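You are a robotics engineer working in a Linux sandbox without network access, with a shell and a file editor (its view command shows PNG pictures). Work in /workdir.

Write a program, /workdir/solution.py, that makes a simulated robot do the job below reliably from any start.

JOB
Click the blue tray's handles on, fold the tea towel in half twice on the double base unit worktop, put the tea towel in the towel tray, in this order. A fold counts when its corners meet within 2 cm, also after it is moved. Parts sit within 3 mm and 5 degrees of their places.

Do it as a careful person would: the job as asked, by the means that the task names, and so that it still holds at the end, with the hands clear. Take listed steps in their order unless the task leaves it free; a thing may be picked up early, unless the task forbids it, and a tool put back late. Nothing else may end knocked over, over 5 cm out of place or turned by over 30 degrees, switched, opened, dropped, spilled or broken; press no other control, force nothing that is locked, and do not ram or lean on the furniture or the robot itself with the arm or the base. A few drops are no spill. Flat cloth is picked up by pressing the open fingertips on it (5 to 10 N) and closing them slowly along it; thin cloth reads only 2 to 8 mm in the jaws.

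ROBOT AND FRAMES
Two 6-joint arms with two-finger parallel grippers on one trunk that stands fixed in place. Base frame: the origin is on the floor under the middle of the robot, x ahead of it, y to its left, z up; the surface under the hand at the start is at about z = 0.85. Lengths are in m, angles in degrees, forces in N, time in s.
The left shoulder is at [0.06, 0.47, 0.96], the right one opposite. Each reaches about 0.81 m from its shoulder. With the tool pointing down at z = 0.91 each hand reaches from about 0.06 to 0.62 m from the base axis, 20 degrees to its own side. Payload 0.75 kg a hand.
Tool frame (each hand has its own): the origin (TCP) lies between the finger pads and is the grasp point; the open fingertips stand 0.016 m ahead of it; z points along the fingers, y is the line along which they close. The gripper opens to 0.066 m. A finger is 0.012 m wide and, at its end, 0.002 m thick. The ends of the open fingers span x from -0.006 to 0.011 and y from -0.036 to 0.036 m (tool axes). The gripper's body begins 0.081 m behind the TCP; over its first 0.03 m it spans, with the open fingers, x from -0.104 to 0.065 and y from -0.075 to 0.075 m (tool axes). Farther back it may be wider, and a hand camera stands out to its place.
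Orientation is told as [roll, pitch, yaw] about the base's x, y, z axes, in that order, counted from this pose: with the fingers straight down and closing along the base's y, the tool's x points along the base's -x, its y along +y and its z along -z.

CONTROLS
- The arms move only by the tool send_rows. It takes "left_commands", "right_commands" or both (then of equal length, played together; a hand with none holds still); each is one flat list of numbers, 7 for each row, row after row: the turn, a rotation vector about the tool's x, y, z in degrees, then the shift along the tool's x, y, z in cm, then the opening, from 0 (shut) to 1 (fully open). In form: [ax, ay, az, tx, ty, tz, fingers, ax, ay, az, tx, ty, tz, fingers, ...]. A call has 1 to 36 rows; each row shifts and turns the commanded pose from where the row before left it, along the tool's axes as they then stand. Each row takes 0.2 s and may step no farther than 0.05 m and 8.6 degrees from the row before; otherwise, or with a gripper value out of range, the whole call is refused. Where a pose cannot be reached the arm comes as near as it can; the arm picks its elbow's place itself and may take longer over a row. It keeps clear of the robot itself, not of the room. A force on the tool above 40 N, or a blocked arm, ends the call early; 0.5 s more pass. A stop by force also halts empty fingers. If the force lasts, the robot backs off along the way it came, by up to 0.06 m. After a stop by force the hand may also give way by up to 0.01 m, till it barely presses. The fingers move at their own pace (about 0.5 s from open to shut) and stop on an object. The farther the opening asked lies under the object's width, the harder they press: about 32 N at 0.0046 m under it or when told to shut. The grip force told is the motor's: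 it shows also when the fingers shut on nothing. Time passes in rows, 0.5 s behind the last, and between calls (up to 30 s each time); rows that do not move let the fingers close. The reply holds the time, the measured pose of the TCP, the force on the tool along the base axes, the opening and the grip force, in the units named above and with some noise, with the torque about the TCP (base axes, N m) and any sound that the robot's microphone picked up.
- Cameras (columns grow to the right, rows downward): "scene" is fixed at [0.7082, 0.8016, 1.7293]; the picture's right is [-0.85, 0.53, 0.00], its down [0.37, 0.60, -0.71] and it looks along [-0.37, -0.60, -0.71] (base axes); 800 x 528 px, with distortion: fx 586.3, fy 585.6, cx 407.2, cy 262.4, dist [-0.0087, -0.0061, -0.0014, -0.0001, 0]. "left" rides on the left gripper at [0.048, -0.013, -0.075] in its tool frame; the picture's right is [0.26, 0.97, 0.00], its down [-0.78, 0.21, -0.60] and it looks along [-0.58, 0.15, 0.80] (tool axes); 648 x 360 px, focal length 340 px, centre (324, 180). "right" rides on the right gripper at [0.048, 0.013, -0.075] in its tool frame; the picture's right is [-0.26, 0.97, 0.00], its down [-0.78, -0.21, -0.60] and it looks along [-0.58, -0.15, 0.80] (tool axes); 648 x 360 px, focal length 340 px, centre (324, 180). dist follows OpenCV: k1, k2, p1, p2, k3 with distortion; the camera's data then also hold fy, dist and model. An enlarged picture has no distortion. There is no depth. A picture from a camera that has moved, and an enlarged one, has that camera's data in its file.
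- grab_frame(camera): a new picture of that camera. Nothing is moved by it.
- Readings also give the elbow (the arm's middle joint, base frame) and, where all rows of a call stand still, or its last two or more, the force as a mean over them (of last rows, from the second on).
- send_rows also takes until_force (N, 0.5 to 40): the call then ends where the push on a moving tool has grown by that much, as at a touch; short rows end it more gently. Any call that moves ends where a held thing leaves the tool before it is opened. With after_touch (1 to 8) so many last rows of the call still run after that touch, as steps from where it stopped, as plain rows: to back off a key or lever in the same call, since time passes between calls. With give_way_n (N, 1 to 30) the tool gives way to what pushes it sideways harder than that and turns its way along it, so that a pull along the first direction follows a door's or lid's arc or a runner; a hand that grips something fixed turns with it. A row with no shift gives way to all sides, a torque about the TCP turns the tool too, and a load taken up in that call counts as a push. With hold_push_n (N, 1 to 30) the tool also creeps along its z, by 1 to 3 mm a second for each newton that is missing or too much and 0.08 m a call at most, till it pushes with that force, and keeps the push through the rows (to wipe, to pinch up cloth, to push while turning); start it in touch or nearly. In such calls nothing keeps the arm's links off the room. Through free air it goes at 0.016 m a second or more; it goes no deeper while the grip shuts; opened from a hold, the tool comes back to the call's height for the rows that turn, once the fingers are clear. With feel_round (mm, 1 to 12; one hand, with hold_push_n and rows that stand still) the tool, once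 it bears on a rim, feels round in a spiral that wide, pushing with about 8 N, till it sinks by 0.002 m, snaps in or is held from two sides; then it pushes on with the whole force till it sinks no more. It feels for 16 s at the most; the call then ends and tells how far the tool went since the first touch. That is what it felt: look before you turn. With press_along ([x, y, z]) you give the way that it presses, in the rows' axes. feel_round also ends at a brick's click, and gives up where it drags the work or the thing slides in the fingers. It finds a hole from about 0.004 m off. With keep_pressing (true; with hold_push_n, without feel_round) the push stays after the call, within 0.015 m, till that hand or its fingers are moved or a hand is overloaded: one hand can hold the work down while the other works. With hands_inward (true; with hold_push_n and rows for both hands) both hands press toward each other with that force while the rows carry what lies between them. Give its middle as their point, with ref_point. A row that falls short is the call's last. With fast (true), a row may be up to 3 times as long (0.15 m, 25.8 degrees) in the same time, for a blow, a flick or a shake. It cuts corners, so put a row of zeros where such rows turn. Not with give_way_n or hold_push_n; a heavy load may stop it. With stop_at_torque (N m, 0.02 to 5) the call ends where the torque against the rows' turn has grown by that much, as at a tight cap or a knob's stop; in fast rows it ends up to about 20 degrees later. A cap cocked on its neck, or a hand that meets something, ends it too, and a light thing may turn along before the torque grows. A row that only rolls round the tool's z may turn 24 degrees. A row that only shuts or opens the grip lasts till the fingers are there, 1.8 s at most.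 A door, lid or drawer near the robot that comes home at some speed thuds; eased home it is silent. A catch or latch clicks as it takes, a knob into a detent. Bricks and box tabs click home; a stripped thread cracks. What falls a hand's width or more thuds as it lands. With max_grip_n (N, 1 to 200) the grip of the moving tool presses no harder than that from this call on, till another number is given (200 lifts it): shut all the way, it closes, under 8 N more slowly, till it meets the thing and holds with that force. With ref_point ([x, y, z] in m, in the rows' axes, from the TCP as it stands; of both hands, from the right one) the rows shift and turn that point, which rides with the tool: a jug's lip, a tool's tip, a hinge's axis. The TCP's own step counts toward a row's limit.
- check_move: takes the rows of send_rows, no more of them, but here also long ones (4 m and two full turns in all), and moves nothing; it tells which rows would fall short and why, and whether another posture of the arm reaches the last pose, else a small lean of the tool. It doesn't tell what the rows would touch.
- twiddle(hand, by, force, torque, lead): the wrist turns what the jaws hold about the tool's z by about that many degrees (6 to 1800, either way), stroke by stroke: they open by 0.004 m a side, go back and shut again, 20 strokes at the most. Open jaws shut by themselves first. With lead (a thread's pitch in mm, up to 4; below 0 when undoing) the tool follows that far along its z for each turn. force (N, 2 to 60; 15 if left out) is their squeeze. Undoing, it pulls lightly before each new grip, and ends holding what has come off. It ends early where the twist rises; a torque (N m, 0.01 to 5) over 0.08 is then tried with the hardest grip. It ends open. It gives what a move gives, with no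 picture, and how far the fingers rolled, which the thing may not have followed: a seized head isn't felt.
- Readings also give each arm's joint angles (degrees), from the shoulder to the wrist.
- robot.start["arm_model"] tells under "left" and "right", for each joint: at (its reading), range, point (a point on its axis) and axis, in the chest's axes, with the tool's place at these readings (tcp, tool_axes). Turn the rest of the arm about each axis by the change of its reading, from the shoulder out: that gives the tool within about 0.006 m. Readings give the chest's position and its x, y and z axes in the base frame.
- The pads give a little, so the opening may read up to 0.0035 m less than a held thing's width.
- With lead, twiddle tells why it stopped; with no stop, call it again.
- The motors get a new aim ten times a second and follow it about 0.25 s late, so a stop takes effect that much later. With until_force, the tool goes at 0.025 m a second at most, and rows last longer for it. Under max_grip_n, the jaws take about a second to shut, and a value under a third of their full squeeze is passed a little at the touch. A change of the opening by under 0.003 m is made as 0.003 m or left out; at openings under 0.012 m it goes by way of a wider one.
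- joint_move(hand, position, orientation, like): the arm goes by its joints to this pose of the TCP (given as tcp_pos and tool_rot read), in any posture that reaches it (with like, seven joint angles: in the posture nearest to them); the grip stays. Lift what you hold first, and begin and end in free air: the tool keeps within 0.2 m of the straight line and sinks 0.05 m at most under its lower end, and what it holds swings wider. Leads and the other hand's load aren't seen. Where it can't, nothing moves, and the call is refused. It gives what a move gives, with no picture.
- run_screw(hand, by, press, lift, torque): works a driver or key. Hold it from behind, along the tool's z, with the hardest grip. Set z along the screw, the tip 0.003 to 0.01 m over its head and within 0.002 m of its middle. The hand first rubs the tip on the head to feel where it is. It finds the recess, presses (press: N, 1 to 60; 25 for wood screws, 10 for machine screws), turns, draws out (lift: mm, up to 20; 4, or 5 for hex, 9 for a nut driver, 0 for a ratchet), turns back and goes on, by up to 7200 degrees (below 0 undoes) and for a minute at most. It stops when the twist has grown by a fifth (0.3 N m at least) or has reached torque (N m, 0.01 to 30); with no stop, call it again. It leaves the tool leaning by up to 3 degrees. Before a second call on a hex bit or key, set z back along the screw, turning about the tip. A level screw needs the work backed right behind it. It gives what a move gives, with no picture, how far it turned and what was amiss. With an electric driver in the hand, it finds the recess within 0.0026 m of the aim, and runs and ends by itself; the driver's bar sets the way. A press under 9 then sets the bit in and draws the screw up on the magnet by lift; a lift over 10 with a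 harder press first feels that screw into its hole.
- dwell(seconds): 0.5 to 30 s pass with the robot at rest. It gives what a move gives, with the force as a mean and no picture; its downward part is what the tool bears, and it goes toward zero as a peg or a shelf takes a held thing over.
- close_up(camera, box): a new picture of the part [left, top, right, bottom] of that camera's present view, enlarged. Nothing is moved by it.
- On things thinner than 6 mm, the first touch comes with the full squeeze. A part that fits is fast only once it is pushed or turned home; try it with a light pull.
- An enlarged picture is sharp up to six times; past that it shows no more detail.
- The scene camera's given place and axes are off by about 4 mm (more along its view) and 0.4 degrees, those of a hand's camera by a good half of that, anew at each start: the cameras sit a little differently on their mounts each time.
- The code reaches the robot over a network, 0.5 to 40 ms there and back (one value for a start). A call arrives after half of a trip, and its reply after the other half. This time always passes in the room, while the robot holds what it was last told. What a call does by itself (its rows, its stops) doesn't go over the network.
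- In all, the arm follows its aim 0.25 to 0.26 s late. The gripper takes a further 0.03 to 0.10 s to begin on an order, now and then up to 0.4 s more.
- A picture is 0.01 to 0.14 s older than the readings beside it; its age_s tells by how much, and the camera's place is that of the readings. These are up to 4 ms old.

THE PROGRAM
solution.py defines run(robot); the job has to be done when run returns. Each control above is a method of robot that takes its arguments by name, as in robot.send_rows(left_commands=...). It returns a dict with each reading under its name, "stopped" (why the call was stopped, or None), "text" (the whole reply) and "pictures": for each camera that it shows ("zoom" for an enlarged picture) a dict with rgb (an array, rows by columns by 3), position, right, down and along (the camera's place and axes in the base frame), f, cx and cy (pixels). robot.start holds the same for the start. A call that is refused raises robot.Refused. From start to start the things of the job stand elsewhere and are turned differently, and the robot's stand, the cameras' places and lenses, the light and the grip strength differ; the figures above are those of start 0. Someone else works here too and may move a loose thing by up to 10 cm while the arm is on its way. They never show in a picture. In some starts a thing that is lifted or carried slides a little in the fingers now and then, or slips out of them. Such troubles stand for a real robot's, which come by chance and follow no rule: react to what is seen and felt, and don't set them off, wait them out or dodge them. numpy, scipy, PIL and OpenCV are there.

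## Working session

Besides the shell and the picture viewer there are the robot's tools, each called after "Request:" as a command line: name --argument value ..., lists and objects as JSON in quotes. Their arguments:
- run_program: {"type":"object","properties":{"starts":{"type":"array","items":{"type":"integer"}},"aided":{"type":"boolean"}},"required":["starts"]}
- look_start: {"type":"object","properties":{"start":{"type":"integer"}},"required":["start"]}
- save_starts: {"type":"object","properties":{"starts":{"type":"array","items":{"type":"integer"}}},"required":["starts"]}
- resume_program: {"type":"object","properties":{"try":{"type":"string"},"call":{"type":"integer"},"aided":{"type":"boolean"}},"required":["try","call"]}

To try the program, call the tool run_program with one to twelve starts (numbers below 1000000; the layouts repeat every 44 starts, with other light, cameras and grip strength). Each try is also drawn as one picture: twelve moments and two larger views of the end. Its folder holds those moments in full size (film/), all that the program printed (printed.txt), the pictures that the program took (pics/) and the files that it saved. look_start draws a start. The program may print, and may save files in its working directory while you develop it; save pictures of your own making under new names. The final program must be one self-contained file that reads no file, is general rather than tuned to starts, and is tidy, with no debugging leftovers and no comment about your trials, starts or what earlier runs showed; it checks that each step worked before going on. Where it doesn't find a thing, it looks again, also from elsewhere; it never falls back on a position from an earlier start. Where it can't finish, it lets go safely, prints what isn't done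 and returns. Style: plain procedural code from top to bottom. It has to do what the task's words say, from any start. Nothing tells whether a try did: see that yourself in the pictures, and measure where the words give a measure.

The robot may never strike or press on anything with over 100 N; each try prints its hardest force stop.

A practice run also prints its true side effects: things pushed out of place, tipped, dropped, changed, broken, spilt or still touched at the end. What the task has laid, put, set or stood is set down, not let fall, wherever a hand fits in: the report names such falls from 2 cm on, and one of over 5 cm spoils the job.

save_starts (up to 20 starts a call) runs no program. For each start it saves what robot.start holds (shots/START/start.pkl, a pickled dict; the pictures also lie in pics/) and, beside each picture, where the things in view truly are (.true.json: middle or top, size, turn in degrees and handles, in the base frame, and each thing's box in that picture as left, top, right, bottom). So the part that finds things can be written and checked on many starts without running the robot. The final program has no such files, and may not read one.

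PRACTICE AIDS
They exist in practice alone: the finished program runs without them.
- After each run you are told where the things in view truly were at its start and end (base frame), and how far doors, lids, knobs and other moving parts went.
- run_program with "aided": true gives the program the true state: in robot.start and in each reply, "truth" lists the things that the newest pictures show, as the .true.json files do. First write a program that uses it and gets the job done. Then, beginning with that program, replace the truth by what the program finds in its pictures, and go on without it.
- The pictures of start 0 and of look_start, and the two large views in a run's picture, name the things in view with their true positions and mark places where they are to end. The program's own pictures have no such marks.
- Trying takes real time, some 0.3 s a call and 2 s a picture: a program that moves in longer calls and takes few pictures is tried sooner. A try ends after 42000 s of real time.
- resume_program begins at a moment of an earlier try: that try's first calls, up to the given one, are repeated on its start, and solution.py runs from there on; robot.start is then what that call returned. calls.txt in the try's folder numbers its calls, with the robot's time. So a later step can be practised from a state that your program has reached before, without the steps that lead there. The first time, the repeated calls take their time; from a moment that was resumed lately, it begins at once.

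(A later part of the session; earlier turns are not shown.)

```bash
cd /workdir; cat src/a_arm.py src/y_run.py src/z_dev.py
```

```text
import re

import cv2
import numpy as np
from scipy.interpolate import CubicSpline
from scipy.ndimage import map_coordinates
from scipy.optimize import least_squares
from scipy.spatial.transform import Rotation as Rot

HANDS = ('left', 'right')
SIDE = {'left': 1, 'right': -1}
TOP = 0.85
X, Y, UP = np.eye(3)
DOWN = np.diag([-1., 1., -1.])
TIP = np.array([0.004, 0., 0.0155])
FINGER_EDGE = 0.0085
JAW = 0.066
SHOULDER = {'left': np.array([0.06, 0.47, 0.96]), 'right': np.array([0.06, -0.47, 0.96])}
REACH = 0.575
MOVING = [0, 1, 3, 4, 5, 6]
STIFF = np.array([200., 330., 250., 60., 80., 20.])
FRICTION = np.radians([0.18, 0.42, 0.38, 0.18, 0.22, 0.28])
# How far the joints' zeros, the arm's foot and the tool may be from what the readings assume.
DOUBT = np.r_[np.radians([1, 0.8, 0.8, 2.2, 1.5, 2]), 0.012, 0.012, 0.003, 0.001, 0.001, 0.004, 0.005, 0.005, 0.005]

state, aim, wanted, opening, drag, droop, flaws, mount = {}, {}, {}, {}, {}, {}, {}, {}
heard = []


# ---------------------------------------------------------------- geometry

def turn(axis, degrees):
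    return Rot.from_rotvec(np.asarray(axis, float) * np.radians(degrees)).as_matrix()


def angle(A, B):
    return np.degrees(Rot.from_matrix(A.T @ B).magnitude())


def unit(v):
    v = v * [1, 1, 0]
    return v / np.linalg.norm(v)


def flat(p):
    return np.r_[p[:2], TOP]


def heading(v):
    return np.degrees(np.arctan2(v[1], v[0]))


def way(degrees):
    return turn(UP, degrees)[:, 0]


def wrap(degrees, period=360):
    return (degrees + period / 2) % period - period / 2


def lean(yaw, tilt):
    """Tool axes with level jaws, the fingers tilted from straight down toward the heading yaw."""
    return turn(UP, yaw) @ turn(Y, -tilt) @ DOWN


def twist(start, end):
    return np.r_[end[0] - start[0], Rot.from_matrix(end[1] @ start[1].T).as_rotvec()]


def twisted(start, by):
    return start[0] + by[:3], Rot.from_rotvec(by[3:]).as_matrix() @ start[1]


def within(frame, inner):
    return frame[0] + frame[1] @ inner[0], frame[1] @ inner[1]


def relative(frame, outer):
    return frame[1].T @ (outer[0] - frame[0]), frame[1].T @ outer[1]


def inverse(frame):
    return relative(frame, (np.zeros(3), np.eye(3)))


def at_tip(point, R):
    return np.asarray(point, float) - R @ TIP, R


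# ---------------------------------------------------------------- arms

def begin(robot):
    state.update(robot.start)
    for hand in HANDS:
        drag[hand], droop[hand], flaws[hand] = np.zeros(6), np.zeros(6), np.zeros(len(DOUBT))
        aim[hand] = wanted[hand] = reading(hand)
        opening[hand] = min(1., width(hand) / JAW + 0.01)
        mount[hand] = relative(reading(hand), eye(state['pictures'][hand]))


def width(hand):
    return state[hand + '_grip_width']


def joints(hand):
    return np.array(state[hand + '_joint angles'], float)


def reading(hand):
    return np.array(state[hand + '_tcp_pos']), Rot.from_euler('xyz', state[hand + '_tool_rot'], degrees=True).as_matrix() @ DOWN


def forward(hand, q):
    """The tool's pose as it would be read at these joint angles, and the Jacobian."""
    model = state['arm_model'][hand]
    R, t, axes = np.eye(3), np.zeros(3), []
    for a, p, q0, qi in zip(np.array(model['axis']), np.array(model['point']), model['at'], q):
        if a.any():
            a = a / np.linalg.norm(a)
            axes.append((R @ a, R @ p + t))
            Ri = turn(a, qi - q0)
            t, R = t + R @ (p - Ri @ p), R @ Ri
    P = R @ model['tcp'] + t
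    J = np.array([np.r_[np.cross(a, P - p), a] for a, p in axes]).T
    return (P + state['chest position'], R @ np.array(model['tool_axes']).T), J


def effects(read, J):
    """How each of the arm's flaws shifts and turns the tool."""
    return np.hstack([J, np.eye(6, 3), np.kron(np.eye(2), read[1])])


def pose(hand):
    """Where the tool truly is."""
    return twisted(reading(hand), effects(*forward(hand, joints(hand))) @ flaws[hand])


def tip(hand):
    p, R = pose(hand)
    return p + R @ TIP


def reaching(hand, point, R):
    """The pose with the fingertips at the point, leaning outward as far as the arm's length asks."""
    shoulder = SHOULDER[hand] + flaws[hand][6:9]
    axis = unit(np.cross(point - shoulder, UP))
    leaning = Rot.from_rotvec(np.outer(np.radians(np.arange(0, 60, 0.25)), axis)).as_matrix() @ R
    fits = np.linalg.norm(point - (0.216 + flaws[hand][11]) * leaning[:, :, 2] - shoulder, axis=1) < REACH
    return at_tip(point, leaning[fits.argmax() if fits.any() else -1])


def follow(hand, q, goal):
    """The joint angles near q that truly put the tool at the goal, with the pose read there and the Jacobian."""
    q, weight = q.copy(), np.array([1, 1, 1, 0.2, 0.2, 0.2])
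    for _ in range(30):
        read, J = forward(hand, q)
        miss, A = twist(twisted(read, effects(read, J) @ flaws[hand]), goal) * weight, J * weight[:, None]
        if np.linalg.norm(miss) < 3e-5:
            break
        step = np.linalg.solve(A.T @ A + 1e-4 * np.eye(6), A.T @ miss)
        q[MOVING] += np.degrees(step * min(1, 0.3 / np.abs(step).max()))
    return q, read, J


def pressed(hand, goal, force):
    """The goal that makes the soft arm press with this force."""
    J = forward(hand, joints(hand))[1]
    return twisted(goal, (J / STIFF) @ J[:3].T @ force)


def send(robot, aims, **options):
    """aims: for each hand one (place, axes, opening) a row. Gives the rows left behind one that fell short, else None."""
    count = max(len(path) for path in aims.values())
    for first in range(0, count, 36):
        rows = {}
        for hand, path in aims.items():
            rows[hand + '_commands'] = numbers = []
            for i in range(first, min(count, first + 36)):
                p, R, g = path[min(i, len(path) - 1)]
                shift, spin = relative(aim[hand], (p, R))
                numbers += [float(v) for v in np.r_[Rot.from_matrix(spin).as_rotvec(degrees=True), shift * 100, g]]
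                aim[hand], opening[hand] = (p, R), g
        state.update(robot.send_rows(**rows, **options))
        heard.extend(re.findall(r'heard: (.*)', state['text']))
        if 'heard' in state['text']: log('   SOUND', extra())  #DEV
        short = re.search(r'out of reach.*?row (\d+)', state['text'])
        if short or state['stopped']:
            log('   STOP', state['stopped'], '|', extra())  #DEV
            for hand in aims:
                aim[hand] = reading(hand)
            return count - first - int(short.group(1)) if short else 0
    return None


def rows_for(start, end, step, swing):
    return int(np.ceil(max(np.linalg.norm(end[0] - start[0]) / step, angle(start[1], end[1]) / swing, 1) - 1e-6))


def between(start, end, count):
    by = twist(start, end)
    return [(*twisted(start, by * s), start[2] + (end[2] - start[2]) * s) for s in np.arange(1, count + 1) / count]


def led(hand, path, start):
    """The aims that take the hand along the path, leading by the joints' friction and the arm's droop."""
    q, last, aims = follow(hand, joints(hand), start)[0], aim[hand], []
    for p, R, g in path:
        before = q
        q, read, J = follow(hand, q, (p, R))
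        drag[hand] = np.clip(drag[hand] + (q - before)[MOVING] / 0.1, -1, 1)
        ahead = twisted(read, droop[hand] + J @ (FRICTION * drag[hand]))
        aims += between((*last, g), (*ahead, g), rows_for(last, ahead, 0.049, 8.5))
        last = ahead
    return aims


def play(robot, paths, touching=False, **options):
    """Take the hands along their paths, going on past rows that fall short. Tells whether they got to the end."""
    for _ in range(5):
        left = send(robot, {hand: led(hand, path, wanted[hand] if touching else pose(hand)) for hand, path in paths.items()}, **options)
        for hand, path in paths.items():
            wanted[hand] = path[-1][:2] if left is None else pose(hand)
            if left is None and not touching:
                droop[hand] = twist(reading(hand), aim[hand]) - forward(hand, joints(hand))[1] @ (FRICTION * drag[hand])
        if not left:
            return left is None
        paths = {hand: path[-left:] for hand, path in paths.items()}
    return False


def move(robot, *legs, step=0.036, **options):
    """Each leg gives, by hand, (place, axes) or (place, axes, opening); the hands go together."""
    hands = [hand for hand in HANDS if any(hand in leg for leg in legs)]
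    paths = {hand: [(*wanted[hand], opening[hand])] for hand in hands}
    for leg in legs:
        ends = {hand: (*leg[hand], paths[hand][-1][2])[:3] if hand in leg else paths[hand][-1] for hand in hands}
        count = max(rows_for(paths[hand][-1], ends[hand], step, 6.8) for hand in hands)
        for hand in hands:
            paths[hand] += between(paths[hand][-1], ends[hand], count)
    return play(robot, {hand: path[1:] for hand, path in paths.items()}, **options)


def jaws(robot, hands, gap, rows=3, **options):
    send(robot, {hand: [(*aim[hand], gap / JAW)] * rows for hand in hands}, **options)


def shifted(hands, by):
    return {hand: reaching(hand, wanted[hand][0] + wanted[hand][1] @ TIP + by, wanted[hand][1]) for hand in hands}


def park(robot):
    """Raise both hands and draw them back out of the scene camera's view of the work."""
    high = {hand: reaching(hand, np.r_[tip(hand)[:2], max(tip(hand)[2], TOP + 0.17)], wanted[hand][1]) for hand in HANDS}
    move(robot, high, {'left': at_tip([0.2, 0.27, 1.08], lean(-50, 0)), 'right': at_tip([0.2, -0.65, 1.06], lean(-50, 0))})


def let_go(robot):
    """Set down on the worktop whatever the hands hold, and take them away."""
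    for hand in HANDS:
        aim[hand], wanted[hand] = reading(hand), pose(hand)
    holding = [hand for hand in HANDS if opening[hand] < 0.1 and width(hand) > 0.0006]
    if holding:
        move(robot, shifted(holding, max(0, 0.34 - tip(holding[0])[0]) * (X + 0.3 * UP)))
        move(robot, shifted(holding, (TOP + 0.012 - tip(holding[0])[2]) * UP), until_force=8)
        jaws(robot, holding, 0.03)
    park(robot)


# ---------------------------------------------------------------- the job

def work(robot, undone):
    """Do the steps in their order, striking each from the list once it is done."""
    park(robot)
    towel, edge = get_bearings(robot)
    if towel is None:
        return
    if fit_handles(robot) == 2:
        undone.remove('clicking the handles on')
    park(robot)
    tray = find_tray(robot)[0]
    if tray is None:
        return

    towel, view, ends = take_near_edge(robot, towel, tray, edge)
    top, lows = fold_once(robot, towel, view, ends) if ends else (None, None)
    top, under = check_strip(robot, top, lows) if top else (None, None)
    if top is None:
        return
    undone.remove('the first fold')

    far_end, ends = take_strip_end(robot, top, edge)
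    packet = fold_again(robot, far_end, ends, under) if ends else None
    if packet is None:
        return
    undone.remove('the second fold')

    tray = find_tray(robot)[0] or tray
    if take_packet(robot, packet, tray, edge) and lay_in_tray(robot, tray):
        undone.remove('putting the towel in the tray')


def run(robot):
    undone = ['clicking the handles on', 'the first fold', 'the second fold', 'putting the towel in the tray']
    begin(robot)
    dev_params()  #DEV
    try:
        work(robot, undone)
    except robot.Refused as refusal:
        print('A call was refused:', refusal)
    if undone:
        let_go(robot)
        print('Not done:', ', '.join(undone))
    log('UNDONE', undone)  #DEV


# ---- dev helpers
import os, re, pickle
LOGF, KEPT, TAG, DEV, P = [], [], ['start'], {}, {}
def log(*a):
    if not LOGF: LOGF.append(open('log.txt', 'w'))
    np.set_printoptions(precision=4, suppress=True, linewidth=200)
    print('%.1f' % state.get('time', 0), *a, file=LOGF[0], flush=True)
def extra(): return ' | '.join(l for l in state['text'].split('\n') if not l.startswith(('left_', 'right_', 'left joints', 'right joints', 'chest', 'time')))
def mm(x): return np.round(np.asarray(x) * 1000).astype(int).tolist()
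def show(tag, hands=HANDS):
    log('  ', tag, *['%s err %s F %s w %.4f' % (h[0], mm(tip(h) - wanted[h][0] - wanted[h][1] @ TIP), np.round(state[h + '_contact_force']).astype(int).tolist(), width(h)) for h in hands], extra())
def variant(): return int(re.search(r'start(\d+)', os.getcwd()).group(1)) // 44
def truth(name): return [t for t in state.get('truth', []) if t['name'] == name]
def keep(tag, r, cam):
    pic = r['pictures'][cam]
    cv2.imwrite('k%03d_%s_%s.png' % (len(KEPT), tag, cam[0]), np.asarray(pic['rgb'])[..., ::-1])
    camera = eye(pic) if cam == 'zoom' else within(pose(cam), mount[cam])
    KEPT.append(dict(tag=tag, cam=cam, camera=camera, pic={k: v for k, v in pic.items() if k != 'rgb'}, truth=r.get('truth'), flaws=dict(flaws), mount=dict(mount), offset=DEV.get('offset'), state={k: v for k, v in state.items() if k not in ('pictures', 'truth', 'arm_model', 'text')}))
    pickle.dump((state['arm_model'], KEPT), open('kept.pkl', 'wb'))
    if r.get('truth'): state['truth'] = r['truth'] + [t for t in state.get('truth', []) if t['name'] not in {u['name'] for u in r['truth']}]
def true_corners():
    t = truth('tea towel')
    return np.array(t[0]['own_corners']) + DEV.get('offset', 0) if t else np.zeros((4, 3))
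def look_truth(robot, tag, at=None):
    if 'truth' not in state: return np.zeros((4, 3))
    TAG[0] = tag; scene_view(robot, true_corners().mean(0) if at is None else under_view(robot, at), 0.26 if at is None else 0.22)
    return true_corners()
def dev_draw(pic, camera, layer, shown, share):
    im = np.array(pic['rgb'][..., ::-1])
    for st in STRIPES + [(0, 1, 0, 1)]:
        b = border(*st); W = on(layer, b); ok = shown(b)
        for p, u, k in zip(W, project(pic, W, camera), ok):
            if (p - camera[0]) @ camera[1][:, 2] > 0.02 and np.abs(u).max() < 3000: cv2.circle(im, (int(round(u[0])), int(round(u[1]))), 1, (0, 0, 255) if k else (0, 200, 255), -1)
    cv2.putText(im, '%.2f' % share, (5, im.shape[0] - 8), 0, 0.7, (0, 255, 0), 2)
    cv2.imwrite('f%03d_%s.jpg' % (len(KEPT) - 1, TAG[0]), im)
def dev_outline(view, shape, frame, marks, share):
    im = np.array(view[0]['rgb'][..., ::-1])
    for u in marks: cv2.circle(im, (int(round(u[0])), int(round(u[1]))), 1, (0, 255, 0), -1)
    for u in project(view[0], placed([outline(shape, frame, view[1][0], 0.002)[0]], frame)[0], view[1]):
        if np.abs(u).max() < 3000: cv2.circle(im, (int(round(u[0])), int(round(u[1]))), 1, (0, 0, 255), -1)
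    cv2.putText(im, '%.2f' % share, (5, im.shape[0] - 8), 0, 0.7, (0, 255, 0), 2)
    DEV['n'] = DEV.get('n', 0) + 1; DEV['im'] = im
    if KEPT: cv2.imwrite('o%03d_%s_%d.jpg' % (len(KEPT) - 1, TAG[0], DEV['n']), im)
def spread(c): return 'max %.0f %s' % (1000 * np.linalg.norm(c[:, None] - c, axis=2).max(), str(mm(c - c.mean(0))).replace(', ', ','))
def true_layer(c):
    m = c[:, :2].mean(0); H = CORNERS.T @ (c[:, :2] - m)
    return np.r_[m, TOP + PLY], turn(UP, np.degrees(np.arctan2(H[0, 1] - H[1, 0], H[0, 0] + H[1, 1])))
def under_view(robot, at): return np.r_[shadow(at[None], eye(robot.start['pictures']['scene'])[0])[0], TOP]
def dev_tray(robot, tray):
    if 'truth' not in state: return ''
    scene_view(robot, tray[0], 0.2)
    return [(mm(t['centre'][2] - TOP), t['tilt']) for t in truth('towel tray') + truth('tray handle')]
def dev_params():
    v = variant()
    P.update(flop=0.008, flop2=0.004, lag2=0.006, bias2=0.001, apart=0.001, over3=0.026, gain2=0)
    exec(open('/workdir/pp.txt').read())
    P.update(eval(os.environ.get('PP', '{}')))
    log('P', P)
```

```bash
cd /workdir; cat src/b_see.py; 
```

```text
# ---------------------------------------------------------------- pictures

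def eye(picture):
    return np.array(picture['position']), Rot.from_matrix(np.transpose([picture['right'], picture['down'], picture['along']])).as_matrix()


def project(picture, points, camera):
    d = (np.asarray(points) - camera[0]) @ camera[1]
    return d[..., :2] / np.maximum(d[..., 2:], 1e-3) * picture['f'] + [picture['cx'] - 0.5, picture['cy'] - 0.5]


def rays(picture, pixels):
    return np.c_[(pixels + 0.5 - [picture['cx'], picture['cy']]) / picture['f'], np.ones(len(pixels))]


def hand_view(robot, hand):
    reply = robot.grab_frame(camera=hand)
    keep(TAG[0], reply, hand)  #DEV
    return reply['pictures'][hand], within(pose(hand), mount[hand])


def scene_view(robot, middle, radius):
    """An enlarged picture of what lies within the radius."""
    whole = robot.start['pictures']['scene']
    height, breadth = whole['rgb'].shape[:2]
    ring = project(whole, [flat(middle) + radius * way(a) + z * UP for a in range(0, 360, 30) for z in (0, 0.04)], eye(whole))
    box = np.clip([ring.min(0), ring.max(0)], [[0, 0], [40, 40]], [[breadth - 40, height - 40], [breadth, height]])
    reply = robot.close_up(camera='scene', box=[int(v) for v in box.ravel()])
    keep(TAG[0], reply, 'zoom')  #DEV
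    return reply['pictures']['zoom'], eye(reply['pictures']['zoom'])


def view_from_above(robot, hand, middle):
    yaw = heading(middle - SHOULDER[hand])
    move(robot, {hand: reaching(hand, flat(middle) - 0.17 * way(yaw) + 0.21 * UP, lean(yaw, -12))})
    return hand_view(robot, hand)


def colours(picture):
    """How blue each pixel is beside the picture's white, and how light."""
    rgb = cv2.GaussianBlur(picture['rgb'].astype(np.float32), (0, 0), 0.8)
    blue, light = (rgb[..., 2] - rgb[..., 0]) / (rgb[..., 2] + rgb[..., 0] + 30), rgb.max(2)
    pale = (light > 60) & (np.abs(blue) < 0.15)
    return blue - (np.median(blue[pale]) if pale.any() else 0), light


def finger_mount(hand, pictures):
    """The hand camera's pose on the tool, corrected by where it sees the open fingertips."""
    light = cv2.GaussianBlur(np.max([picture['rgb'].max(2) for picture in pictures], 0), (0, 0), 0.7)
    (place, axes), ends, seen = mount[hand], [], []
    for y, pointing in ((-SIDE[hand] * JAW / 2, [SIDE[hand], -1]), (SIDE[hand] * JAW / 2, [-0.2 * SIDE[hand], -1])):
        ends.append([FINGER_EDGE, y, TIP[2]])
        left, top = np.int32(project(pictures[0], ends[-1], mount[hand])) - 45
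        window = light[top:top + 90, left:left + 90]
        dark = np.argwhere(window <= np.mean(np.percentile(window, [5, 60])))[:, ::-1]
        seen.append(dark[np.argsort(dark @ pointing)[-2:]].mean(0) + [left, top])
    fit = least_squares(lambda shift: np.r_[(project(pictures[0], ends, (place + shift / 1000, axes)) - seen).ravel(), shift / 4], np.zeros(3))
    return (place + fit.x / 1000, axes) if fit.cost < 25 else (place, axes)


# ---------------------------------------------------------------- seeing the towel
# A layer is the pose of the towel's flat cut, mirrored where the cloth is folded over.
# In the cut, x runs from the near to the far edge and y from the right to the left edge.

NEAR_LEFT, NEAR_RIGHT, FAR_RIGHT, FAR_LEFT = CORNERS = np.array([[-0.15, 0.19], [-0.15, -0.1735], [0.15, -0.19], [0.15, 0.1735]])
BOWS = CubicSpline(np.linspace(0, 1, 11), np.transpose([
    [0, 0, 11, 21, 18, 14, 14, 13, 3, -4, 0], [0, 8, 11, 12, 19, 22, 14, 3, 1, 4, 0],
    [0, -7, -12, -12, -10, -10, -14, -18, -16, -9, 0], [0, 1, 3, -1, -8, -14, -12, -6, -1, 0, 0]]) / 1000)
STRIPES = [(u - 0.0152, u + 0.0152, 0, 1) for u in (0.087, 0.147, 0.856, 0.916)] + [(0, 1, v - 0.0075, v + 0.0075) for v in (0.093, 0.911)]
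GRAIN, SPAN = 0.0005, 0.3
PLY = 0.002
MIDDLE, STRIP_MIDDLE = np.zeros(2), np.array([-0.1, 0])


def cloth(u, v):
    """The cut's point at u (0 left to 1 right) and v (0 near to 1 far)."""
    u, v = np.broadcast_arrays(u, v)
    plain = np.stack([(1 - u) * (1 - v), u * (1 - v), u * v, (1 - u) * v], -1) @ CORNERS
    return plain + np.stack([(1 - v) * BOWS(u)[..., 0] + v * BOWS(u)[..., 1], (1 - u) * BOWS(v)[..., 2] + u * BOWS(v)[..., 3]], -1)


def border(u0, u1, v0, v1):
    u, v = np.linspace(u0, u1, 40), np.linspace(v0, v1, 40)
    return np.vstack([cloth(u, v0), cloth(u1, v), cloth(u[::-1], v1), cloth(u0, v[::-1])])


def stripe_map():
    """For each spot of the cut its distance from the blue stripes, below 0 within them."""
    size = int(2 * SPAN / GRAIN)
    blue = np.zeros((size, size), np.uint8)
    for stripe in STRIPES:
        cv2.fillPoly(blue, [np.int32(np.round((border(*stripe)[:, ::-1] + SPAN) / GRAIN * 16))], 1, shift=4)
    signed = cv2.distanceTransform(1 - blue, cv2.DIST_L2, 5) - cv2.distanceTransform(blue, cv2.DIST_L2, 5)
    return cv2.GaussianBlur(signed, (0, 0), 1) * GRAIN


PATTERN = stripe_map()


def off_stripes(spots, order=1):
    return map_coordinates(PATTERN, np.moveaxis((spots + SPAN) / GRAIN, -1, 0), order=order, mode='nearest')


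def on(layer, spots):
    """Where spots of the cut lie in the room."""
    return layer[0] + np.asarray(spots) @ layer[1][:, :2].T


def spot_of(layer, point):
    return (point - layer[0]) @ layer[1][:, :2]


def stripe_marks(picture):
    """Pixels within blue, pixels that are pale, and pixels on a border of blue to pale with the way that it runs."""
    blue, light = colours(picture)
    peak = cv2.dilate(blue * (light > 30), np.ones((9, 9)))
    level = np.minimum(peak / 2, 0.16)
    is_blue = np.uint8((blue > level) & (peak > 0.11) & (light > 30))
    pale = np.uint8((blue < 0.07) & (light > 48)) > is_blue
    ring = np.ones((3, 3), np.uint8)
    rim = (is_blue > cv2.erode(is_blue, ring)) & (cv2.dilate(np.uint8(pale), ring, iterations=3) > 0) & (cv2.dilate(np.uint8(light < 40), ring, iterations=2) == 0)
    rows, columns = np.nonzero(rim)
    slope = np.stack(np.gradient(blue)[::-1], -1)[rows, columns]
    steep = np.maximum(np.linalg.norm(slope, axis=1, keepdims=True), 0.005)
    edge = np.c_[columns, rows] - slope / steep * np.clip((blue - level)[rows, columns, None] / steep, -1, 1)
    return np.argwhere(is_blue)[:, ::-1], np.argwhere(pale[::2, ::2])[:, ::-1] * 2, np.c_[edge, slope[:, ::-1] * [-1, 1] / steep]


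def match_stripes(picture, camera, layer, pivot, shown, spread):
    """Shift and turn the camera about the pivot, by about the spread, till the stripes fit the layer.

    shown tells which spots of the cut to go by. Gives the camera's pose and the share of the stripes' borders that fits."""
    riding = relative((pivot, np.eye(3)), camera)

    def moved(change):
        return within(twisted((pivot, np.eye(3)), change * spread), riding)

    def spots(pixels, change):
        p, R = relative(layer, moved(change))
        d = rays(picture, pixels[:, :2]) @ R.T
        return p[:2] + d[:, :2] * (p[2] / np.maximum(-d[:, 2], 0.02))[:, None]

    def pick(pixels, change, margin, count):
        at = spots(pixels, change)
        pixels = pixels[shown(at) & (np.abs(at) < CORNERS.max(0) + 0.025 + margin).all(1)]
        return pixels[::len(pixels) // count + 1]

    blue, pale, edge = stripe_marks(picture)
    wide = 2.5 * spread[0]
    blue, pale = pick(blue, np.zeros(6), wide / 2, 400), pick(pale, np.zeros(6), wide / 2, 700)
    if len(blue) < 30 or len(pale) < 30:
        return camera, 0.
    grid = np.linspace(-2.5, 2.5, 2 * int(wide / 0.004) + 3)
    shifts = np.stack(np.meshgrid(grid, grid), -1).reshape(-1, 2)
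    slid = (shifts * spread[:2] @ layer[1][:2, :2])[:, None]
    guesses = []
    for rise in (-1.4, -0.7, 0, 0.7, 1.4) if spread[2] > 0.0025 else (0,):
        for spin in np.linspace(-2, 2, 2 * int(spread[5] / 0.02) + 3):
            change = np.array([0, 0, rise, 0, 0, spin])
            cost = np.clip(off_stripes(spots(blue, change) + slid, 0) / 0.006, 0, 1).mean(1)
            cost += 3 * np.clip(-off_stripes(spots(pale, change) + slid, 0) / 0.003, 0, 1).mean(1)
            cost += 0.01 * ((shifts ** 2).sum(1) + change @ change)
            guesses.append((cost.min(), np.r_[shifts[cost.argmin()], change[2:]]))
    best = (-np.inf, camera, 0.)
    for _, change in sorted(guesses, key=lambda guess: guess[0])[:3]:
        for tolerance in (4, 2, 1):
            marks = pick(edge, change, 0, 700)
            if len(marks) < 40:
                break
            blur = 0.0008 + 2 * np.linalg.norm(spots(marks[:, :2] + [0, 1], change) - spots(marks, change), axis=1)
            run = spots(marks[:, :2] + marks[:, 2:], change) - spots(marks, change)
            outward = run[:, ::-1] * [1, -1] * np.linalg.det(layer[1]) / (np.linalg.norm(run, axis=1, keepdims=True) + 1e-9)

            def off(change):
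                return (off_stripes(spots(marks, change) + 0.0025 * outward) - 0.0025) / blur

            def misfit(change):
                miss = off(change) / tolerance
                return np.r_[np.sign(miss) * np.sqrt(np.log1p(miss ** 2) * 100 / len(marks)), change]

            change = least_squares(misfit, change, max_nfev=25).x
        else:
            share = np.mean(np.abs(off(change)) < 1.5)
            merit = share - 0.01 * change @ change - 3 * np.mean(off_stripes(spots(pale, change)) < -0.002)
            best = max(best, (merit, moved(change), share), key=lambda fit: fit[0])
    return best[1:]


def locate(view, layer, focus, shown, shift, spin, height=0.):
    """The layer, moved to where the view shows its stripes, and the share of them that fits."""
    picture, camera = view
    spread = np.array([shift, shift, height + 1e-5, 8 * height + 1e-5, 8 * height + 1e-5, np.radians(spin)])
    fitted, share = match_stripes(picture, camera, layer, on(layer, focus), shown, spread)
    seen = within(camera, relative(fitted, layer))
    axes = turn(UP, heading(seen[1][:, 0]) - heading(layer[1][:, 0])) @ layer[1]
    dev_draw(picture, fitted, layer, shown, share)  #DEV
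    return (on(seen, focus) - axes[:, :2] @ focus, axes), share


def around(focus, radius):
    return lambda spots: np.linalg.norm(spots - focus, axis=1) < radius


def everywhere(spots):
    return np.ones(len(spots), bool)


def near_half(spots):
    return spots[:, 0] < -0.02


def far_part(spots):
    return spots[:, 0] > -0.05


def left_end(spots):
    return around(NEAR_LEFT, 0.11)(spots) & near_half(spots)


def right_end(spots):
    return (spots[:, 1] < -0.06) & near_half(spots)


def top_quarter(spots):
    return (spots[:, 0] > 0.02) & (spots[:, 1] < -0.03)
```

```bash
cd /workdir; cat src/bb_find.py; 
```

```text
# ---------------------------------------------------------------- finding things
# A thing's shape is a list of convex parts, each given by its corners; its origin is the middle of its foot.

def block(xs, ys, zs):
    return np.array([[x, y, z] for x in xs for y in ys for z in zs])


def tray_shape():
    corners = [[i * (0.1062 + 0.0115 * np.cos(t)), j * (0.0935 + 0.0115 * np.sin(t)), z]
               for i in (1, -1) for j in (1, -1) for t in np.linspace(0, np.pi / 2, 4) for z in (0.001, 0.0396)]
    ledge = block([0.1157, 0.1377], [-0.03, 0.03], [0.0285, LEDGE])
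    tongue = np.vstack([block([0.1252, 0.1308], [-0.02, 0.02], [LEDGE, 0.049]), block([0.1267, 0.1293], [-0.0185, 0.0185], [TONGUE_TOP])])
    return [np.array(corners)] + [part * [side, 1, 1] for side in (1, -1) for part in (ledge, tongue)]


def handle_shape():
    bend = [(0.0117 + 0.0093 * np.cos(t), 0.0329 + 0.0093 * np.sin(t), t) for t in np.linspace(0, np.pi / 2, 3)]
    half = [(0.021, 0.016, 0)] + bend
    t = np.linspace(0, 2 * np.pi, 12, endpoint=False)
    rings = [[0, y, z] + 0.0046 * np.c_[np.sin(t), np.cos(t) * np.cos(a), np.cos(t) * np.sin(a)]
             for y, z, a in half + [(-y, z, np.pi - a) for y, z, a in half[::-1]]]
    return [block([-0.01, 0.01], [-0.0265, 0.0265], [0, 0.016])] + [np.vstack(pair) for pair in zip(rings, rings[1:])]


def stripe_pieces():
    pieces = []
    for u0, u1, v0, v1 in STRIPES:
        u, v = (np.linspace(a, b, 11 if b - a == 1 else 2) for a, b in ((u0, u1), (v0, v1)))
        pieces += [cloth(*np.meshgrid(u[i:i + 2], v[j:j + 2])).reshape(4, 2) for i in range(len(u) - 1) for j in range(len(v) - 1)]
    return pieces


FLOOR, LEDGE, TONGUE_TOP, TONGUE_OUT = 0.004, 0.04, 0.052, 0.128
TRAY, HANDLE = tray_shape(), handle_shape()
CELL = 0.002
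FINGER_ROW = 85


def shadow(points, place):
    """The spots of the worktop that the points hide from a camera at the place."""
    return place[:2] + (points - place)[:, :2] * (place[2] - TOP) / np.maximum(place[2] - points[:, 2:], 0.005)


def placed(shape, frame):
    return [frame[0] + part @ frame[1].T for part in shape]


def from_above(view, values, middle, radius):
    """The picture's values on a grid of the worktop: rows go along x, columns along y."""
    steps = np.arange(-round(radius / CELL), round(radius / CELL) + 1) * CELL
    pixels = project(view[0], flat(middle) + np.stack(np.meshgrid(steps, steps, [0], indexing='ij'), -1)[:, :, 0], view[1])
    return cv2.remap(np.float32(values), np.float32(pixels), None, cv2.INTER_LINEAR)


def drawn(view, parts, middle, radius):
    """The cells of such a grid that the parts cover."""
    half = round(radius / CELL)
    cover = np.zeros((2 * half + 1,) * 2, np.float32)
    for part in parts:
        cells = (shadow(part, view[1][0]) - middle[:2])[:, ::-1] / CELL + half
        cv2.fillConvexPoly(cover, cv2.convexHull(np.int32(cells * 16)), 1, shift=4)
    return cover


def search(view, evidence, shape, size, middle, yaws):
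    """The pose at which the shape covers the most evidence."""
    found = []
    for yaw in yaws:
        cover = drawn(view, placed(shape, (middle, turn(UP, yaw))), middle, size)
        score = cv2.filter2D(evidence, -1, cover, borderType=cv2.BORDER_CONSTANT)
        cell = np.array(np.unravel_index(score.argmax(), score.shape))
        found.append((score.max(), (middle + np.r_[cell - len(score) // 2, 0] * CELL, turn(UP, yaw))))
    return max(found, key=lambda one: one[0])[1]


def outline(shape, frame, place, step):
    """Points of the shape's outline as seen from the place, and the way that it runs at each, in the shape's axes."""
    hulls, points, runs, owners = [], [], [], []
    for owner, part in enumerate(shape):
        spots = np.float32(shadow(frame[0] + part @ frame[1].T, place))
        order = cv2.convexHull(spots, returnPoints=False)[:, 0]
        hulls.append(spots[order])
        for a, b in zip(part[order], np.roll(part[order], -1, 0)):
            count = round(np.linalg.norm(b - a) / step)
            points += [a + (b - a) * (i + 0.5) / count for i in range(count)]
            runs += [b - a] * count
            owners += [owner] * count
    points, runs = np.array(points), np.array(runs)
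    spots, free = shadow(frame[0] + points @ frame[1].T, place), np.ones(len(points), bool)
    for owner, hull in enumerate(hulls):
        side, off = np.roll(hull, -1, 0) - hull, spots[:, None] - hull
        free &= ((side[:, 0] * off[..., 1] - side[:, 1] * off[..., 0]).min(1) <= 0) | (np.array(owners) == owner)
    return points[free], runs[free]


def evened(picture):
    """The picture's colours, scaled so that the deep blue in it is of a set lightness."""
    rgb = cv2.GaussianBlur(np.float32(picture['rgb']), (0, 0), 0.7)
    deep = rgb[..., 2][rgb[..., 2] > 2 * rgb[..., 0] + 12]
    return rgb * 130 / np.median(deep) if len(deep) > 500 else rgb


def borders(rgb, pixels, normals, reach, blue_inside):
    """How far along each outward normal the nearest border between deep blue and grey lies, or nan."""
    steps = np.arange(-reach - 3, reach + 3.1, 0.5)
    lines = cv2.remap(rgb, np.float32(pixels[:, None] + steps[:, None] * normals[:, None]), None, cv2.INTER_LINEAR, borderMode=cv2.BORDER_REPLICATE)
    blue = (lines[..., 2] - lines[..., 0]) / (lines[..., 2] + lines[..., 0] + 25)
    inner, outer = np.s_[:, :-12], np.s_[:, 12:]
    deep, grey = (inner, outer) if blue_inside else (outer, inner)
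    change = np.linalg.norm(lines[:, 2:] - lines[:, :-2], axis=2)
    before, here, after = change[:, 4:-6], change[:, 5:-5], change[:, 6:-4]
    no_finger = (lines.max(2)[grey] > 45) | (pixels[:, 1:] < FINGER_ROW)
    fits = (blue[deep] > 0.25) & (blue[deep] - blue[grey] > 0.14) & no_finger & (here >= before) & (here > after) & (here > 5)
    merit = fits * np.sqrt(here) * np.exp(-0.5 * (steps[6:-6] / reach) ** 2)
    offsets = steps[6:-6] + 0.25 * (before - after) / np.minimum(before - 2 * here + after, -1e-6)
    return np.where(fits.any(1), offsets[np.arange(len(pixels)), merit.argmax(1)], np.nan)


def fit_outline(view, shape, frame, spread, pivot=np.zeros(3)):
    """Shift and turn the frame about its pivot, by about the spread, till the shape's outline fits the picture.

    Gives the frame and the share of the outline in view that fits."""
    picture, camera = view
    rgb = evened(picture)
    scale = picture['f'] / np.linalg.norm(frame[0] + frame[1] @ pivot - camera[0])

    def moved(change):
        R = Rot.from_rotvec(change[3:] * spread[3:]).as_matrix()
        return within(frame, (change[:3] * spread[:3] + pivot - R @ pivot, R))

    def seen(points, change):
        return project(picture, placed([points], moved(change))[0], camera)

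    change = np.zeros(6)
    for reach in np.geomspace(max(4, 2.5 * spread[:3].max() * scale), 3, 6).round():
        points, runs = outline(shape, moved(change), camera[0], 0.003 if shape is TRAY else 0.0015)
        pixels = seen(points, change)
        inside = ((pixels > 4) & (pixels < np.array(rgb.shape[1::-1]) - 5)).all(1)
        if shape is TRAY:
            inside &= points[:, 2] > 0.025  # lower down, the steel mirrors the blue
        if inside.sum() < 15:
            return frame, 0.
        points, pixels = points[inside], pixels[inside]
        normals = (seen(points + 0.01 * runs[inside], change) - pixels)[:, ::-1] * [-1, 1]
        normals /= np.linalg.norm(normals, axis=1, keepdims=True) + 1e-12
        offsets = borders(rgb, pixels, normals, reach, shape is TRAY)
        found = np.isfinite(offsets)

        def off(change):
            return (((seen(points, change) - pixels) * normals).sum(1) - offsets)[found]

        def misfit(change):
            miss = off(change) / max(0.7, reach / 5)
            return np.r_[np.sign(miss) * np.sqrt(np.log1p(miss ** 2) * 0.5), change]

        change = least_squares(misfit, change, max_nfev=15).x
    dev_outline(view, shape, moved(change), (pixels + offsets[:, None] * normals)[found], np.sum(np.abs(off(change)) < 1.5) / len(points))  #DEV
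    return moved(change), np.sum(np.abs(off(change)) < 1.5) / len(points)


def spread_of(shift, spin, height=1e-6, tilt=1e-4):
    return np.r_[shift, shift, height, np.radians([tilt, tilt, spin])]


def blue_or_grey(view, middle, radius):
    """From above: 1 where the picture is deep blue, -1 where it is grey, 0 where it is too dark to tell."""
    blue, light = colours(view[0])
    return from_above(view, np.clip((blue - 0.24) / 0.08, -1, 1) * (light > 25), middle, radius)


def spot_layer(view, layer, focus, shown):
    """A rough place for the shown part of the layer, searched for in a wide ring about its last place."""
    blue, light = colours(view[0])
    middle = on(layer, focus)
    stripes = from_above(view, np.clip(blue, 0, 0.3) * (light > 30), middle, 0.42)
    stripes = cv2.morphologyEx(stripes, cv2.MORPH_TOPHAT, np.ones((9, 9)))
    shape = [on(layer, piece) - middle for piece in stripe_pieces() if shown(piece).all()]
    found = search(view, stripes - cv2.GaussianBlur(stripes, (0, 0), 6), shape, 0.25, middle, range(-45, 46, 3))
    return within(found, (layer[0] - middle, layer[1]))


def find_layer(robot, layer, focus, shown, radius):
    """The layer as it lies now and the view that shows it, or two Nones.

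    It is looked for where it is expected, then all around, then with the hand cameras."""
    middle, best = on(layer, focus), (0.6, None, None)
    for look in ('here', 'around') + HANDS:
        guess = layer
        if look != 'here':
            view = scene_view(robot, middle, 0.42) if look == 'around' else view_from_above(robot, look, middle)
            guess = spot_layer(view, layer, focus, shown)
        if look in HANDS:
            park(robot)
        else:
            view = scene_view(robot, on(guess, focus), radius)
        seen, share = locate(view, guess, focus, shown, 0.01, 5)
        log('   find', look, round(share, 2), mm(on(seen, focus) - middle))  #DEV
        best = max(best, (share, seen, view), key=lambda fit: fit[0])
        if best[0] > (0.8 if look == 'here' else 0.65):
            break
    return best[1:]


def still_there(robot, layer, focus, shown):
    seen, share = locate(scene_view(robot, on(layer, focus), 0.25), layer, focus, shown, 0.004, 1.5)
    log('   still', round(share, 2), mm(on(seen, focus) - on(layer, focus)))  #DEV
    return share > 0.5 and np.linalg.norm(on(seen, focus) - on(layer, focus)) < 0.008


def tray_in(robot, view=None):
    """The tray as this view or else the scene camera shows it, and the view; or two Nones."""
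    middle, radius = np.array([0.42, -0.3, TOP]), 0.38
    wide = view or scene_view(robot, middle, radius)
    place, axes = search(wide, blue_or_grey(wide, middle, radius), TRAY, 0.22, middle, range(0, 180, 4))
    view = view or scene_view(robot, place, 0.2)
    guesses = [(place + shift * unit(place - view[1][0]), turn(UP, spin) @ axes) for spin in (0, 90) for shift in (0, 0.015, 0.03)]
    tray, share = max((fit_outline(view, TRAY, guess, spread_of(0.006, 3)) for guess in guesses), key=lambda fit: fit[1])
    log('   tray', round(share, 2))  #DEV
    return (tray, view) if share > 0.4 else (None, None)


def find_tray(robot):
    tray, view = tray_in(robot)
    for y in (-0.25, -0.45):
        if tray is None:
            tray, view = tray_in(robot, view_from_above(robot, 'right', np.array([0.44, y, TOP])))
    return tray, view


def seats(tray):
    return [within(tray, (np.array([side * TONGUE_OUT, 0, LEDGE]), np.eye(3))) for side in (1, -1)]


def loose_handle(view, tray):
    """A handle that stands in the tray, or None."""
    def cover(shape, frame):
        return drawn(view, placed(shape, frame), tray[0], 0.22)

    inside = cover([block([-0.112, 0.112], [-0.099, 0.099], [LEDGE])], tray) > sum(cover(HANDLE, seat) for seat in seats(tray))
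    light = from_above(view, evened(view[0]).max(2), tray[0], 0.22) > 85
    evidence = np.float32(np.where(inside, np.minimum(-blue_or_grey(view, tray[0], 0.22), light), -0.5))
    for _ in range(3):
        handle, share = fit_outline(view, HANDLE, search(view, evidence, HANDLE, 0.08, tray[0] + FLOOR * UP, range(0, 180, 6)), spread_of(0.003, 5))
        log('   handle', round(share, 2))  #DEV
        if share > 0.45:
            return handle
        evidence[cover(HANDLE, handle) > 0] = -1
    return None
```

```bash
cd /workdir; cat src/c_fold.py; 
```

```text
# ---------------------------------------------------------------- calibration

# How the cloth is taken at the worktop's edge: each hand's tilt, the roll, and the lower fingertip's way (ahead of and above the edge).
FIRST = {'left': -15, 'right': 10}, 42, [(-0.037, 0.012), (-0.035, -0.018), (-0.026, -0.028), (-0.01, -0.028), (-0.005, -0.007)]
SECOND = {'left': 34, 'right': 33}, 38, [(-0.033, 0.012), (-0.031, -0.018), (-0.02, -0.024), (-0.009, -0.024), (-0.004, -0.008)]
THIRD = {'right': 7}, 44, [(-0.046, 0.012), (-0.044, -0.018), (-0.028, -0.031), (-0.011, -0.031), (-0.007, -0.006)]
NEAREST = 0.212


def side_on(hand, tilt, roll, yaw=0):
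    """Tool axes with the jaws along the heading yaw, the fingers tilted inward and rolled forward."""
    return turn(UP, yaw) @ turn(Y, -roll) @ lean(-90 * SIDE[hand], tilt)


def calibrate(robot, towel):
    """Learn the arms' flaws from how the hand cameras see the flat towel. Tells whether they saw enough."""
    def over(x, y, z, tilts, roll):
        return {hand: (*reaching(hand, flat(towel[0]) + [x, y * SIDE[hand], z], side_on(hand, tilts[hand], roll)), 1.) for hand in HANDS}

    first, second = FIRST[0], {hand: 25 for hand in HANDS}
    start = {hand: (*reaching(hand, flat(towel[0]) + [-0.12, 0.13 * SIDE[hand], 0.14], lean(-40 * SIDE[hand], 0)), 1.) for hand in HANDS}
    tour = [[start], [over(-0.13, 0.145, 0.09, first, 0)], [over(-0.17, 0.145, 0.13, first, 45), over(-0.17, 0.145, 0.065, first, 45)],
            [over(-0.17, 0.1, 0.065, second, 45)], [over(-0.14, 0.11, 0.16, second, 45), over(0, 0.145, 0.14, first, 0)],
            [over(0.07, 0.145, 0.06, first, 0)], [over(0.07, 0.085, 0.05, second, 0)]]
    looks, good = {hand: [] for hand in HANDS}, []
    flaws.update({hand: np.zeros(len(DOUBT)) for hand in HANDS})
    for legs in tour:
        move(robot, *legs)
        for hand in HANDS:
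            looks[hand].append((hand_view(robot, hand)[0], reading(hand), forward(hand, joints(hand))[1]))
    weight = 1 / np.r_[[0.0015] * 3, np.radians([0.6] * 3)]
    for hand in HANDS:
        mount[hand] = finger_mount(hand, [picture for picture, _, _ in looks[hand]])
        for spread in ([0.012, 0.012, 0.007, 0.05, 0.05, 0.05], [0.004, 0.004, 0.003, 0.02, 0.02, 0.02]):
            A, b = [np.diag(1 / DOUBT)], [np.zeros(len(DOUBT))]
            for picture, read, J in looks[hand]:
                guess = twisted(read, effects(read, J) @ flaws[hand])
                camera, share = match_stripes(picture, within(guess, mount[hand]), towel, guess[0], everywhere, np.array(spread))
                seen = twist(read, within(camera, inverse(mount[hand])))
                if share > 0.65:
                    A.append(effects(read, J) * weight[:, None])
                    b.append(seen * weight)
                    if spread[0] > 0.01:
                        flaws[hand] = np.linalg.lstsq(np.vstack(A), np.concatenate(b), rcond=None)[0]
            flaws[hand] = np.linalg.lstsq(np.vstack(A), np.concatenate(b), rcond=None)[0]
        wanted[hand] = pose(hand)
        good.append(len(A) - 1)
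    log('cal', good)  #DEV
    return min(good) >= 4


def feel_edge(robot, y):
    """The x of the worktop's near edge, found by touching it with the right fingertips, or None."""
    def leg(x, z):
        return {'right': (*at_tip([x, y, TOP + z], side_on('right', 10, 38)), 0.)}

    move(robot, leg(NEAREST, 0.12), leg(NEAREST, 0.02))
    move(robot, leg(NEAREST, -0.01), leg(NEAREST + 0.008, -0.01), step=0.015)
    edge = None
    for x in np.arange(NEAREST + 0.02, 0.4, 0.012):
        move(robot, leg(x, -0.01), touching=True)
        if x - tip('right')[0] > 0.007:
            edge = tip('right')[0] + 0.0015
            break
    back = tip('right')[0] - 0.02
    move(robot, leg(back, -0.01), leg(back, 0.1), step=0.025)
    return edge


def get_bearings(robot):
    """Find the towel, calibrate the arms by it and feel for the worktop's edge. Gives the towel and the edge's x, or two Nones."""
    towel = np.array([0.45, 0.05, TOP + PLY]), np.eye(3)
    for _ in range(3):
        towel = find_layer(robot, towel, MIDDLE, everywhere, 0.28)[0]
        if towel is None:
            break
        if 'truth' in state: DEV['offset'] = (towel[0] - true_layer(true_corners() - DEV.get('offset', 0))[0]) * [1, 1, 0]; log('offset', mm(DEV['offset']))  #DEV
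        TAG[0] = 'cal'  #DEV
        edge = feel_edge(robot, towel[0][1] - 0.1) if calibrate(robot, towel) else None
        if 'truth' in state and edge: log('EDGE', mm(edge - truth('double base unit worktop')[0]['top'][0] + 0.35 - DEV['offset'][0]))  #DEV
        park(robot)
        TAG[0] = 'flat'  #DEV
        if edge is not None and still_there(robot, towel, MIDDLE, everywhere):
            return towel, edge
    return None, None


# ---------------------------------------------------------------- the tray's handles

def along(frame):
    """The heading of the tool that has its jaws across a handle or a tongue."""
    return wrap(heading(frame[1][:, 1]) - 30, 180) + 30


def aligned(frame, R):
    """The frame, turned end for end if that brings it nearer to these axes."""
    return frame[0], frame[1] if frame[1][:, 1] @ R[:, 1] > 0 else frame[1] @ turn(UP, 180)


def holds_handle():
    return opening['right'] < 0.1 and 0.016 < width('right') < 0.023


def in_hand(view, held, shift):
    """The held handle's pose on the tool, as the view shows it where it can."""
    spread = np.r_[shift / 2, shift, shift, 8 * shift, 4 * shift, 4 * shift]
    handle, share = fit_outline(view, HANDLE, within(pose('right'), held), spread, 0.012 * UP)
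    log('   held', round(share, 2), mm(relative(pose('right'), handle)[0] - held[0]), Rot.from_matrix(relative(pose('right'), handle)[1] @ held[1].T).as_rotvec(degrees=True).round(1))  #DEV
    return relative(pose('right'), handle) if share > 0.3 else held


def holding_at(place, axes, held):
    """The tool's pose that puts the held handle at the place, lined up with the axes."""
    return within(aligned((place, axes), pose('right')[1] @ held[1]), inverse(held))


def leave_handle(robot):
    here = pose('right')
    move(robot, {'right': here}, touching=True)
    jaws(robot, ['right'], 0.04)
    move(robot, {'right': (here[0] + 0.06 * UP, here[1])}, step=0.02)


def pick_handle(robot, handle):
    """Take the handle by the long sides of its block. Gives its pose on the tool and where it stood, or two Nones."""
    def leg(back, z, gap):
        return {'right': (*at_tip(handle[0] - back * way(along(handle)) + z * UP, lean(along(handle), 0)), gap / JAW)}

    move(robot, leg(0.03, 0.14, JAW), leg(0.03, 0.075, JAW))
    TAG[0] = 'handle'; before = handle  #DEV
    handle, share = fit_outline(hand_view(robot, 'right'), HANDLE, handle, spread_of(0.008, 4, 0.002, 1))
    log('HANDLE', round(share, 2), 'vs scene', mm(handle[0] - before[0]), 'yaw %.1f' % wrap(along(handle) - along(before), 180))  #DEV
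    if share < 0.6:
        return None, None
    move(robot, leg(0, 0.06, 0.042), leg(0, 0.03, 0.042), step=0.02)
    move(robot, leg(0, 0.007, 0.042), step=0.012)
    jaws(robot, ['right'], 0, 5, max_grip_n=200)
    show('gripped', ['right'])  #DEV
    place, axes = relative(pose('right'), handle)
    held = place * [1, 0, 1], aligned((place, DOWN @ turn(UP, 90)), axes)[1]
    if holds_handle():
        move(robot, shifted(['right'], 0.012 * UP), step=0.012)
    if not holds_handle():
        leave_handle(robot)
        return None, None
    TAG[0] = 'held'  #DEV
    return in_hand(hand_view(robot, 'right'), held, 0.003), handle


def set_on_tongue(robot, held, tray, outward):
    """Carry the held handle to the tongue that lies in this direction and set it on. Gives the seat and the handle's pose on the tool, or two Nones."""
    def seat():
        return max(seats(tray), key=lambda seat: seat[0] @ outward)

    def leg(inward, back, z, force=0):
        place = seat()[0] + inward * unit(tray[0] - seat()[0]) - back * way(along(seat())) + z * UP
        return {'right': pressed('right', holding_at(place, seat()[1], held), -force * UP)}

    def look(shift):
        view = hand_view(robot, 'right')
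        seen, share = fit_outline(view, TRAY, tray, spread_of(shift, 300 * shift, shift / 3, 100 * shift), relative(tray, seat())[0])
        log('TONGUE', round(share, 2), mm(relative(seat(), max(seats(seen), key=lambda seat: seat[0] @ outward))[0]), Rot.from_matrix(seen[1] @ tray[1].T).as_rotvec(degrees=True).round(1))  #DEV
        return seen, share, in_hand(view, held, 0.0015)

    move(robot, shifted(['right'], 0.03 * UP), step=0.02)
    for nudge in (0, 0, 0.002, -0.002):
        move(robot, leg(0.04, 0.03, 0.018), step=0.02)
        TAG[0] = 'tongue'  #DEV
        seen, share, held = look(0.005)
        if not holds_handle():
            break
        if share < 0.2:
            tray = tray_in(robot)[0] or tray
            continue
        tray = seen
        move(robot, leg(0, 0, 0.026), leg(0, 0, 0.016), step=0.015)
        TAG[0] = 'over'  #DEV
        tray, _, held = look(0.0015)
        move(robot, leg(nudge, 0, 0.024), leg(nudge, 0, 0.0145), step=0.012)
        move(robot, leg(nudge, 0, 0.005, 2), leg(0, 0, 0.002, 4), step=0.005, touching=True)
        log('   seat', np.round(1000 * relative(seat(), within(pose('right'), held))[0], 1), np.round(state['right_contact_force']).tolist())  #DEV
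        if holds_handle() and relative(seat(), within(pose('right'), held))[0][2] < 0.007:
            return seat(), held
        move(robot, leg(0, 0, 0.024), step=0.012)
    return None, None


def press_home(robot, seat, held):
    """Press the held handle down till it snaps; if it doesn't, let it right itself and press on its block. Tells whether it snapped."""
    def snapped(goal, forces):
        for force in forces:
            move(robot, {'right': pressed('right', goal, -force * UP)}, step=0.005, touching=True)
            jaws(robot, ['right'], opening['right'] * JAW, 1)
            log('   press', force, np.round(1000 * relative(seat, (tip('right'), np.eye(3)))[0], 1), np.round(state['right_contact_force']).tolist())  #DEV
            if 'snap' in ' '.join(heard):
                return True
        return False

    done = snapped(holding_at(*seat, held), (10, 18, 26, 33))
    if not done:
        R = lean(along(seat), 0)
        move(robot, {'right': pose('right')}, touching=True)
        jaws(robot, ['right'], 0.03)
        move(robot, {'right': at_tip(seat[0] + 0.026 * UP, R)}, step=0.012)
        jaws(robot, ['right'], 0.013)
        done = snapped(at_tip(seat[0] + 0.016 * UP, R), (8, 16, 25, 33))
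    leave_handle(robot)
    return done


def find_handle(robot):
    """A handle that stands loose in the tray and the tray, or two Nones."""
    tray, view = find_tray(robot)
    handle = tray and loose_handle(view, tray)
    if tray and not handle:
        tray, view = tray_in(robot, view_from_above(robot, 'right', tray[0]))
        handle = tray and loose_handle(view, tray)
    log('TRAY', tray and (mm(tray[0]), round(heading(tray[1][:, 0]), 1)), handle and mm(handle[0]), [(t['centre'], t['yaw'], t['tilt']) for t in truth('towel tray') + truth('tray handle')])  #DEV
    return (handle, tray) if handle else (None, None)


def fit_handles(robot):
    """Click each handle onto a tongue of the tray. Gives the number that snapped on."""
    filled, snaps = [], 0
    for _ in range(6):
        TAG[0] = 'tray'  #DEV
        handle, tray = find_handle(robot)
        if handle is None:
            break
        free = [unit(seat[0] - tray[0]) for seat in seats(tray)]
        outward = max(free, key=lambda v: -v @ filled[0] if filled else v @ (handle[0] - tray[0]))
        held, stood = pick_handle(robot, handle)
        if held:
            heard.clear()
            seat, now_held = set_on_tongue(robot, held, (tray[0] + (stood[0] - handle[0]) * [1, 1, 0], tray[1]), outward)
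            if seat:
                snaps += press_home(robot, seat, now_held)
                filled.append(outward)
            else:
                if holds_handle():
                    move(robot, *[{'right': holding_at(stood[0] + z * UP, stood[1], held)} for z in (0.055, 0.01, 0)], step=0.015)
                leave_handle(robot)
        park(robot)
        if len(filled) == 2:
            break
    log('SNAPS', snaps, dev_tray(robot, tray) if tray else '')  #DEV
    return snaps
```

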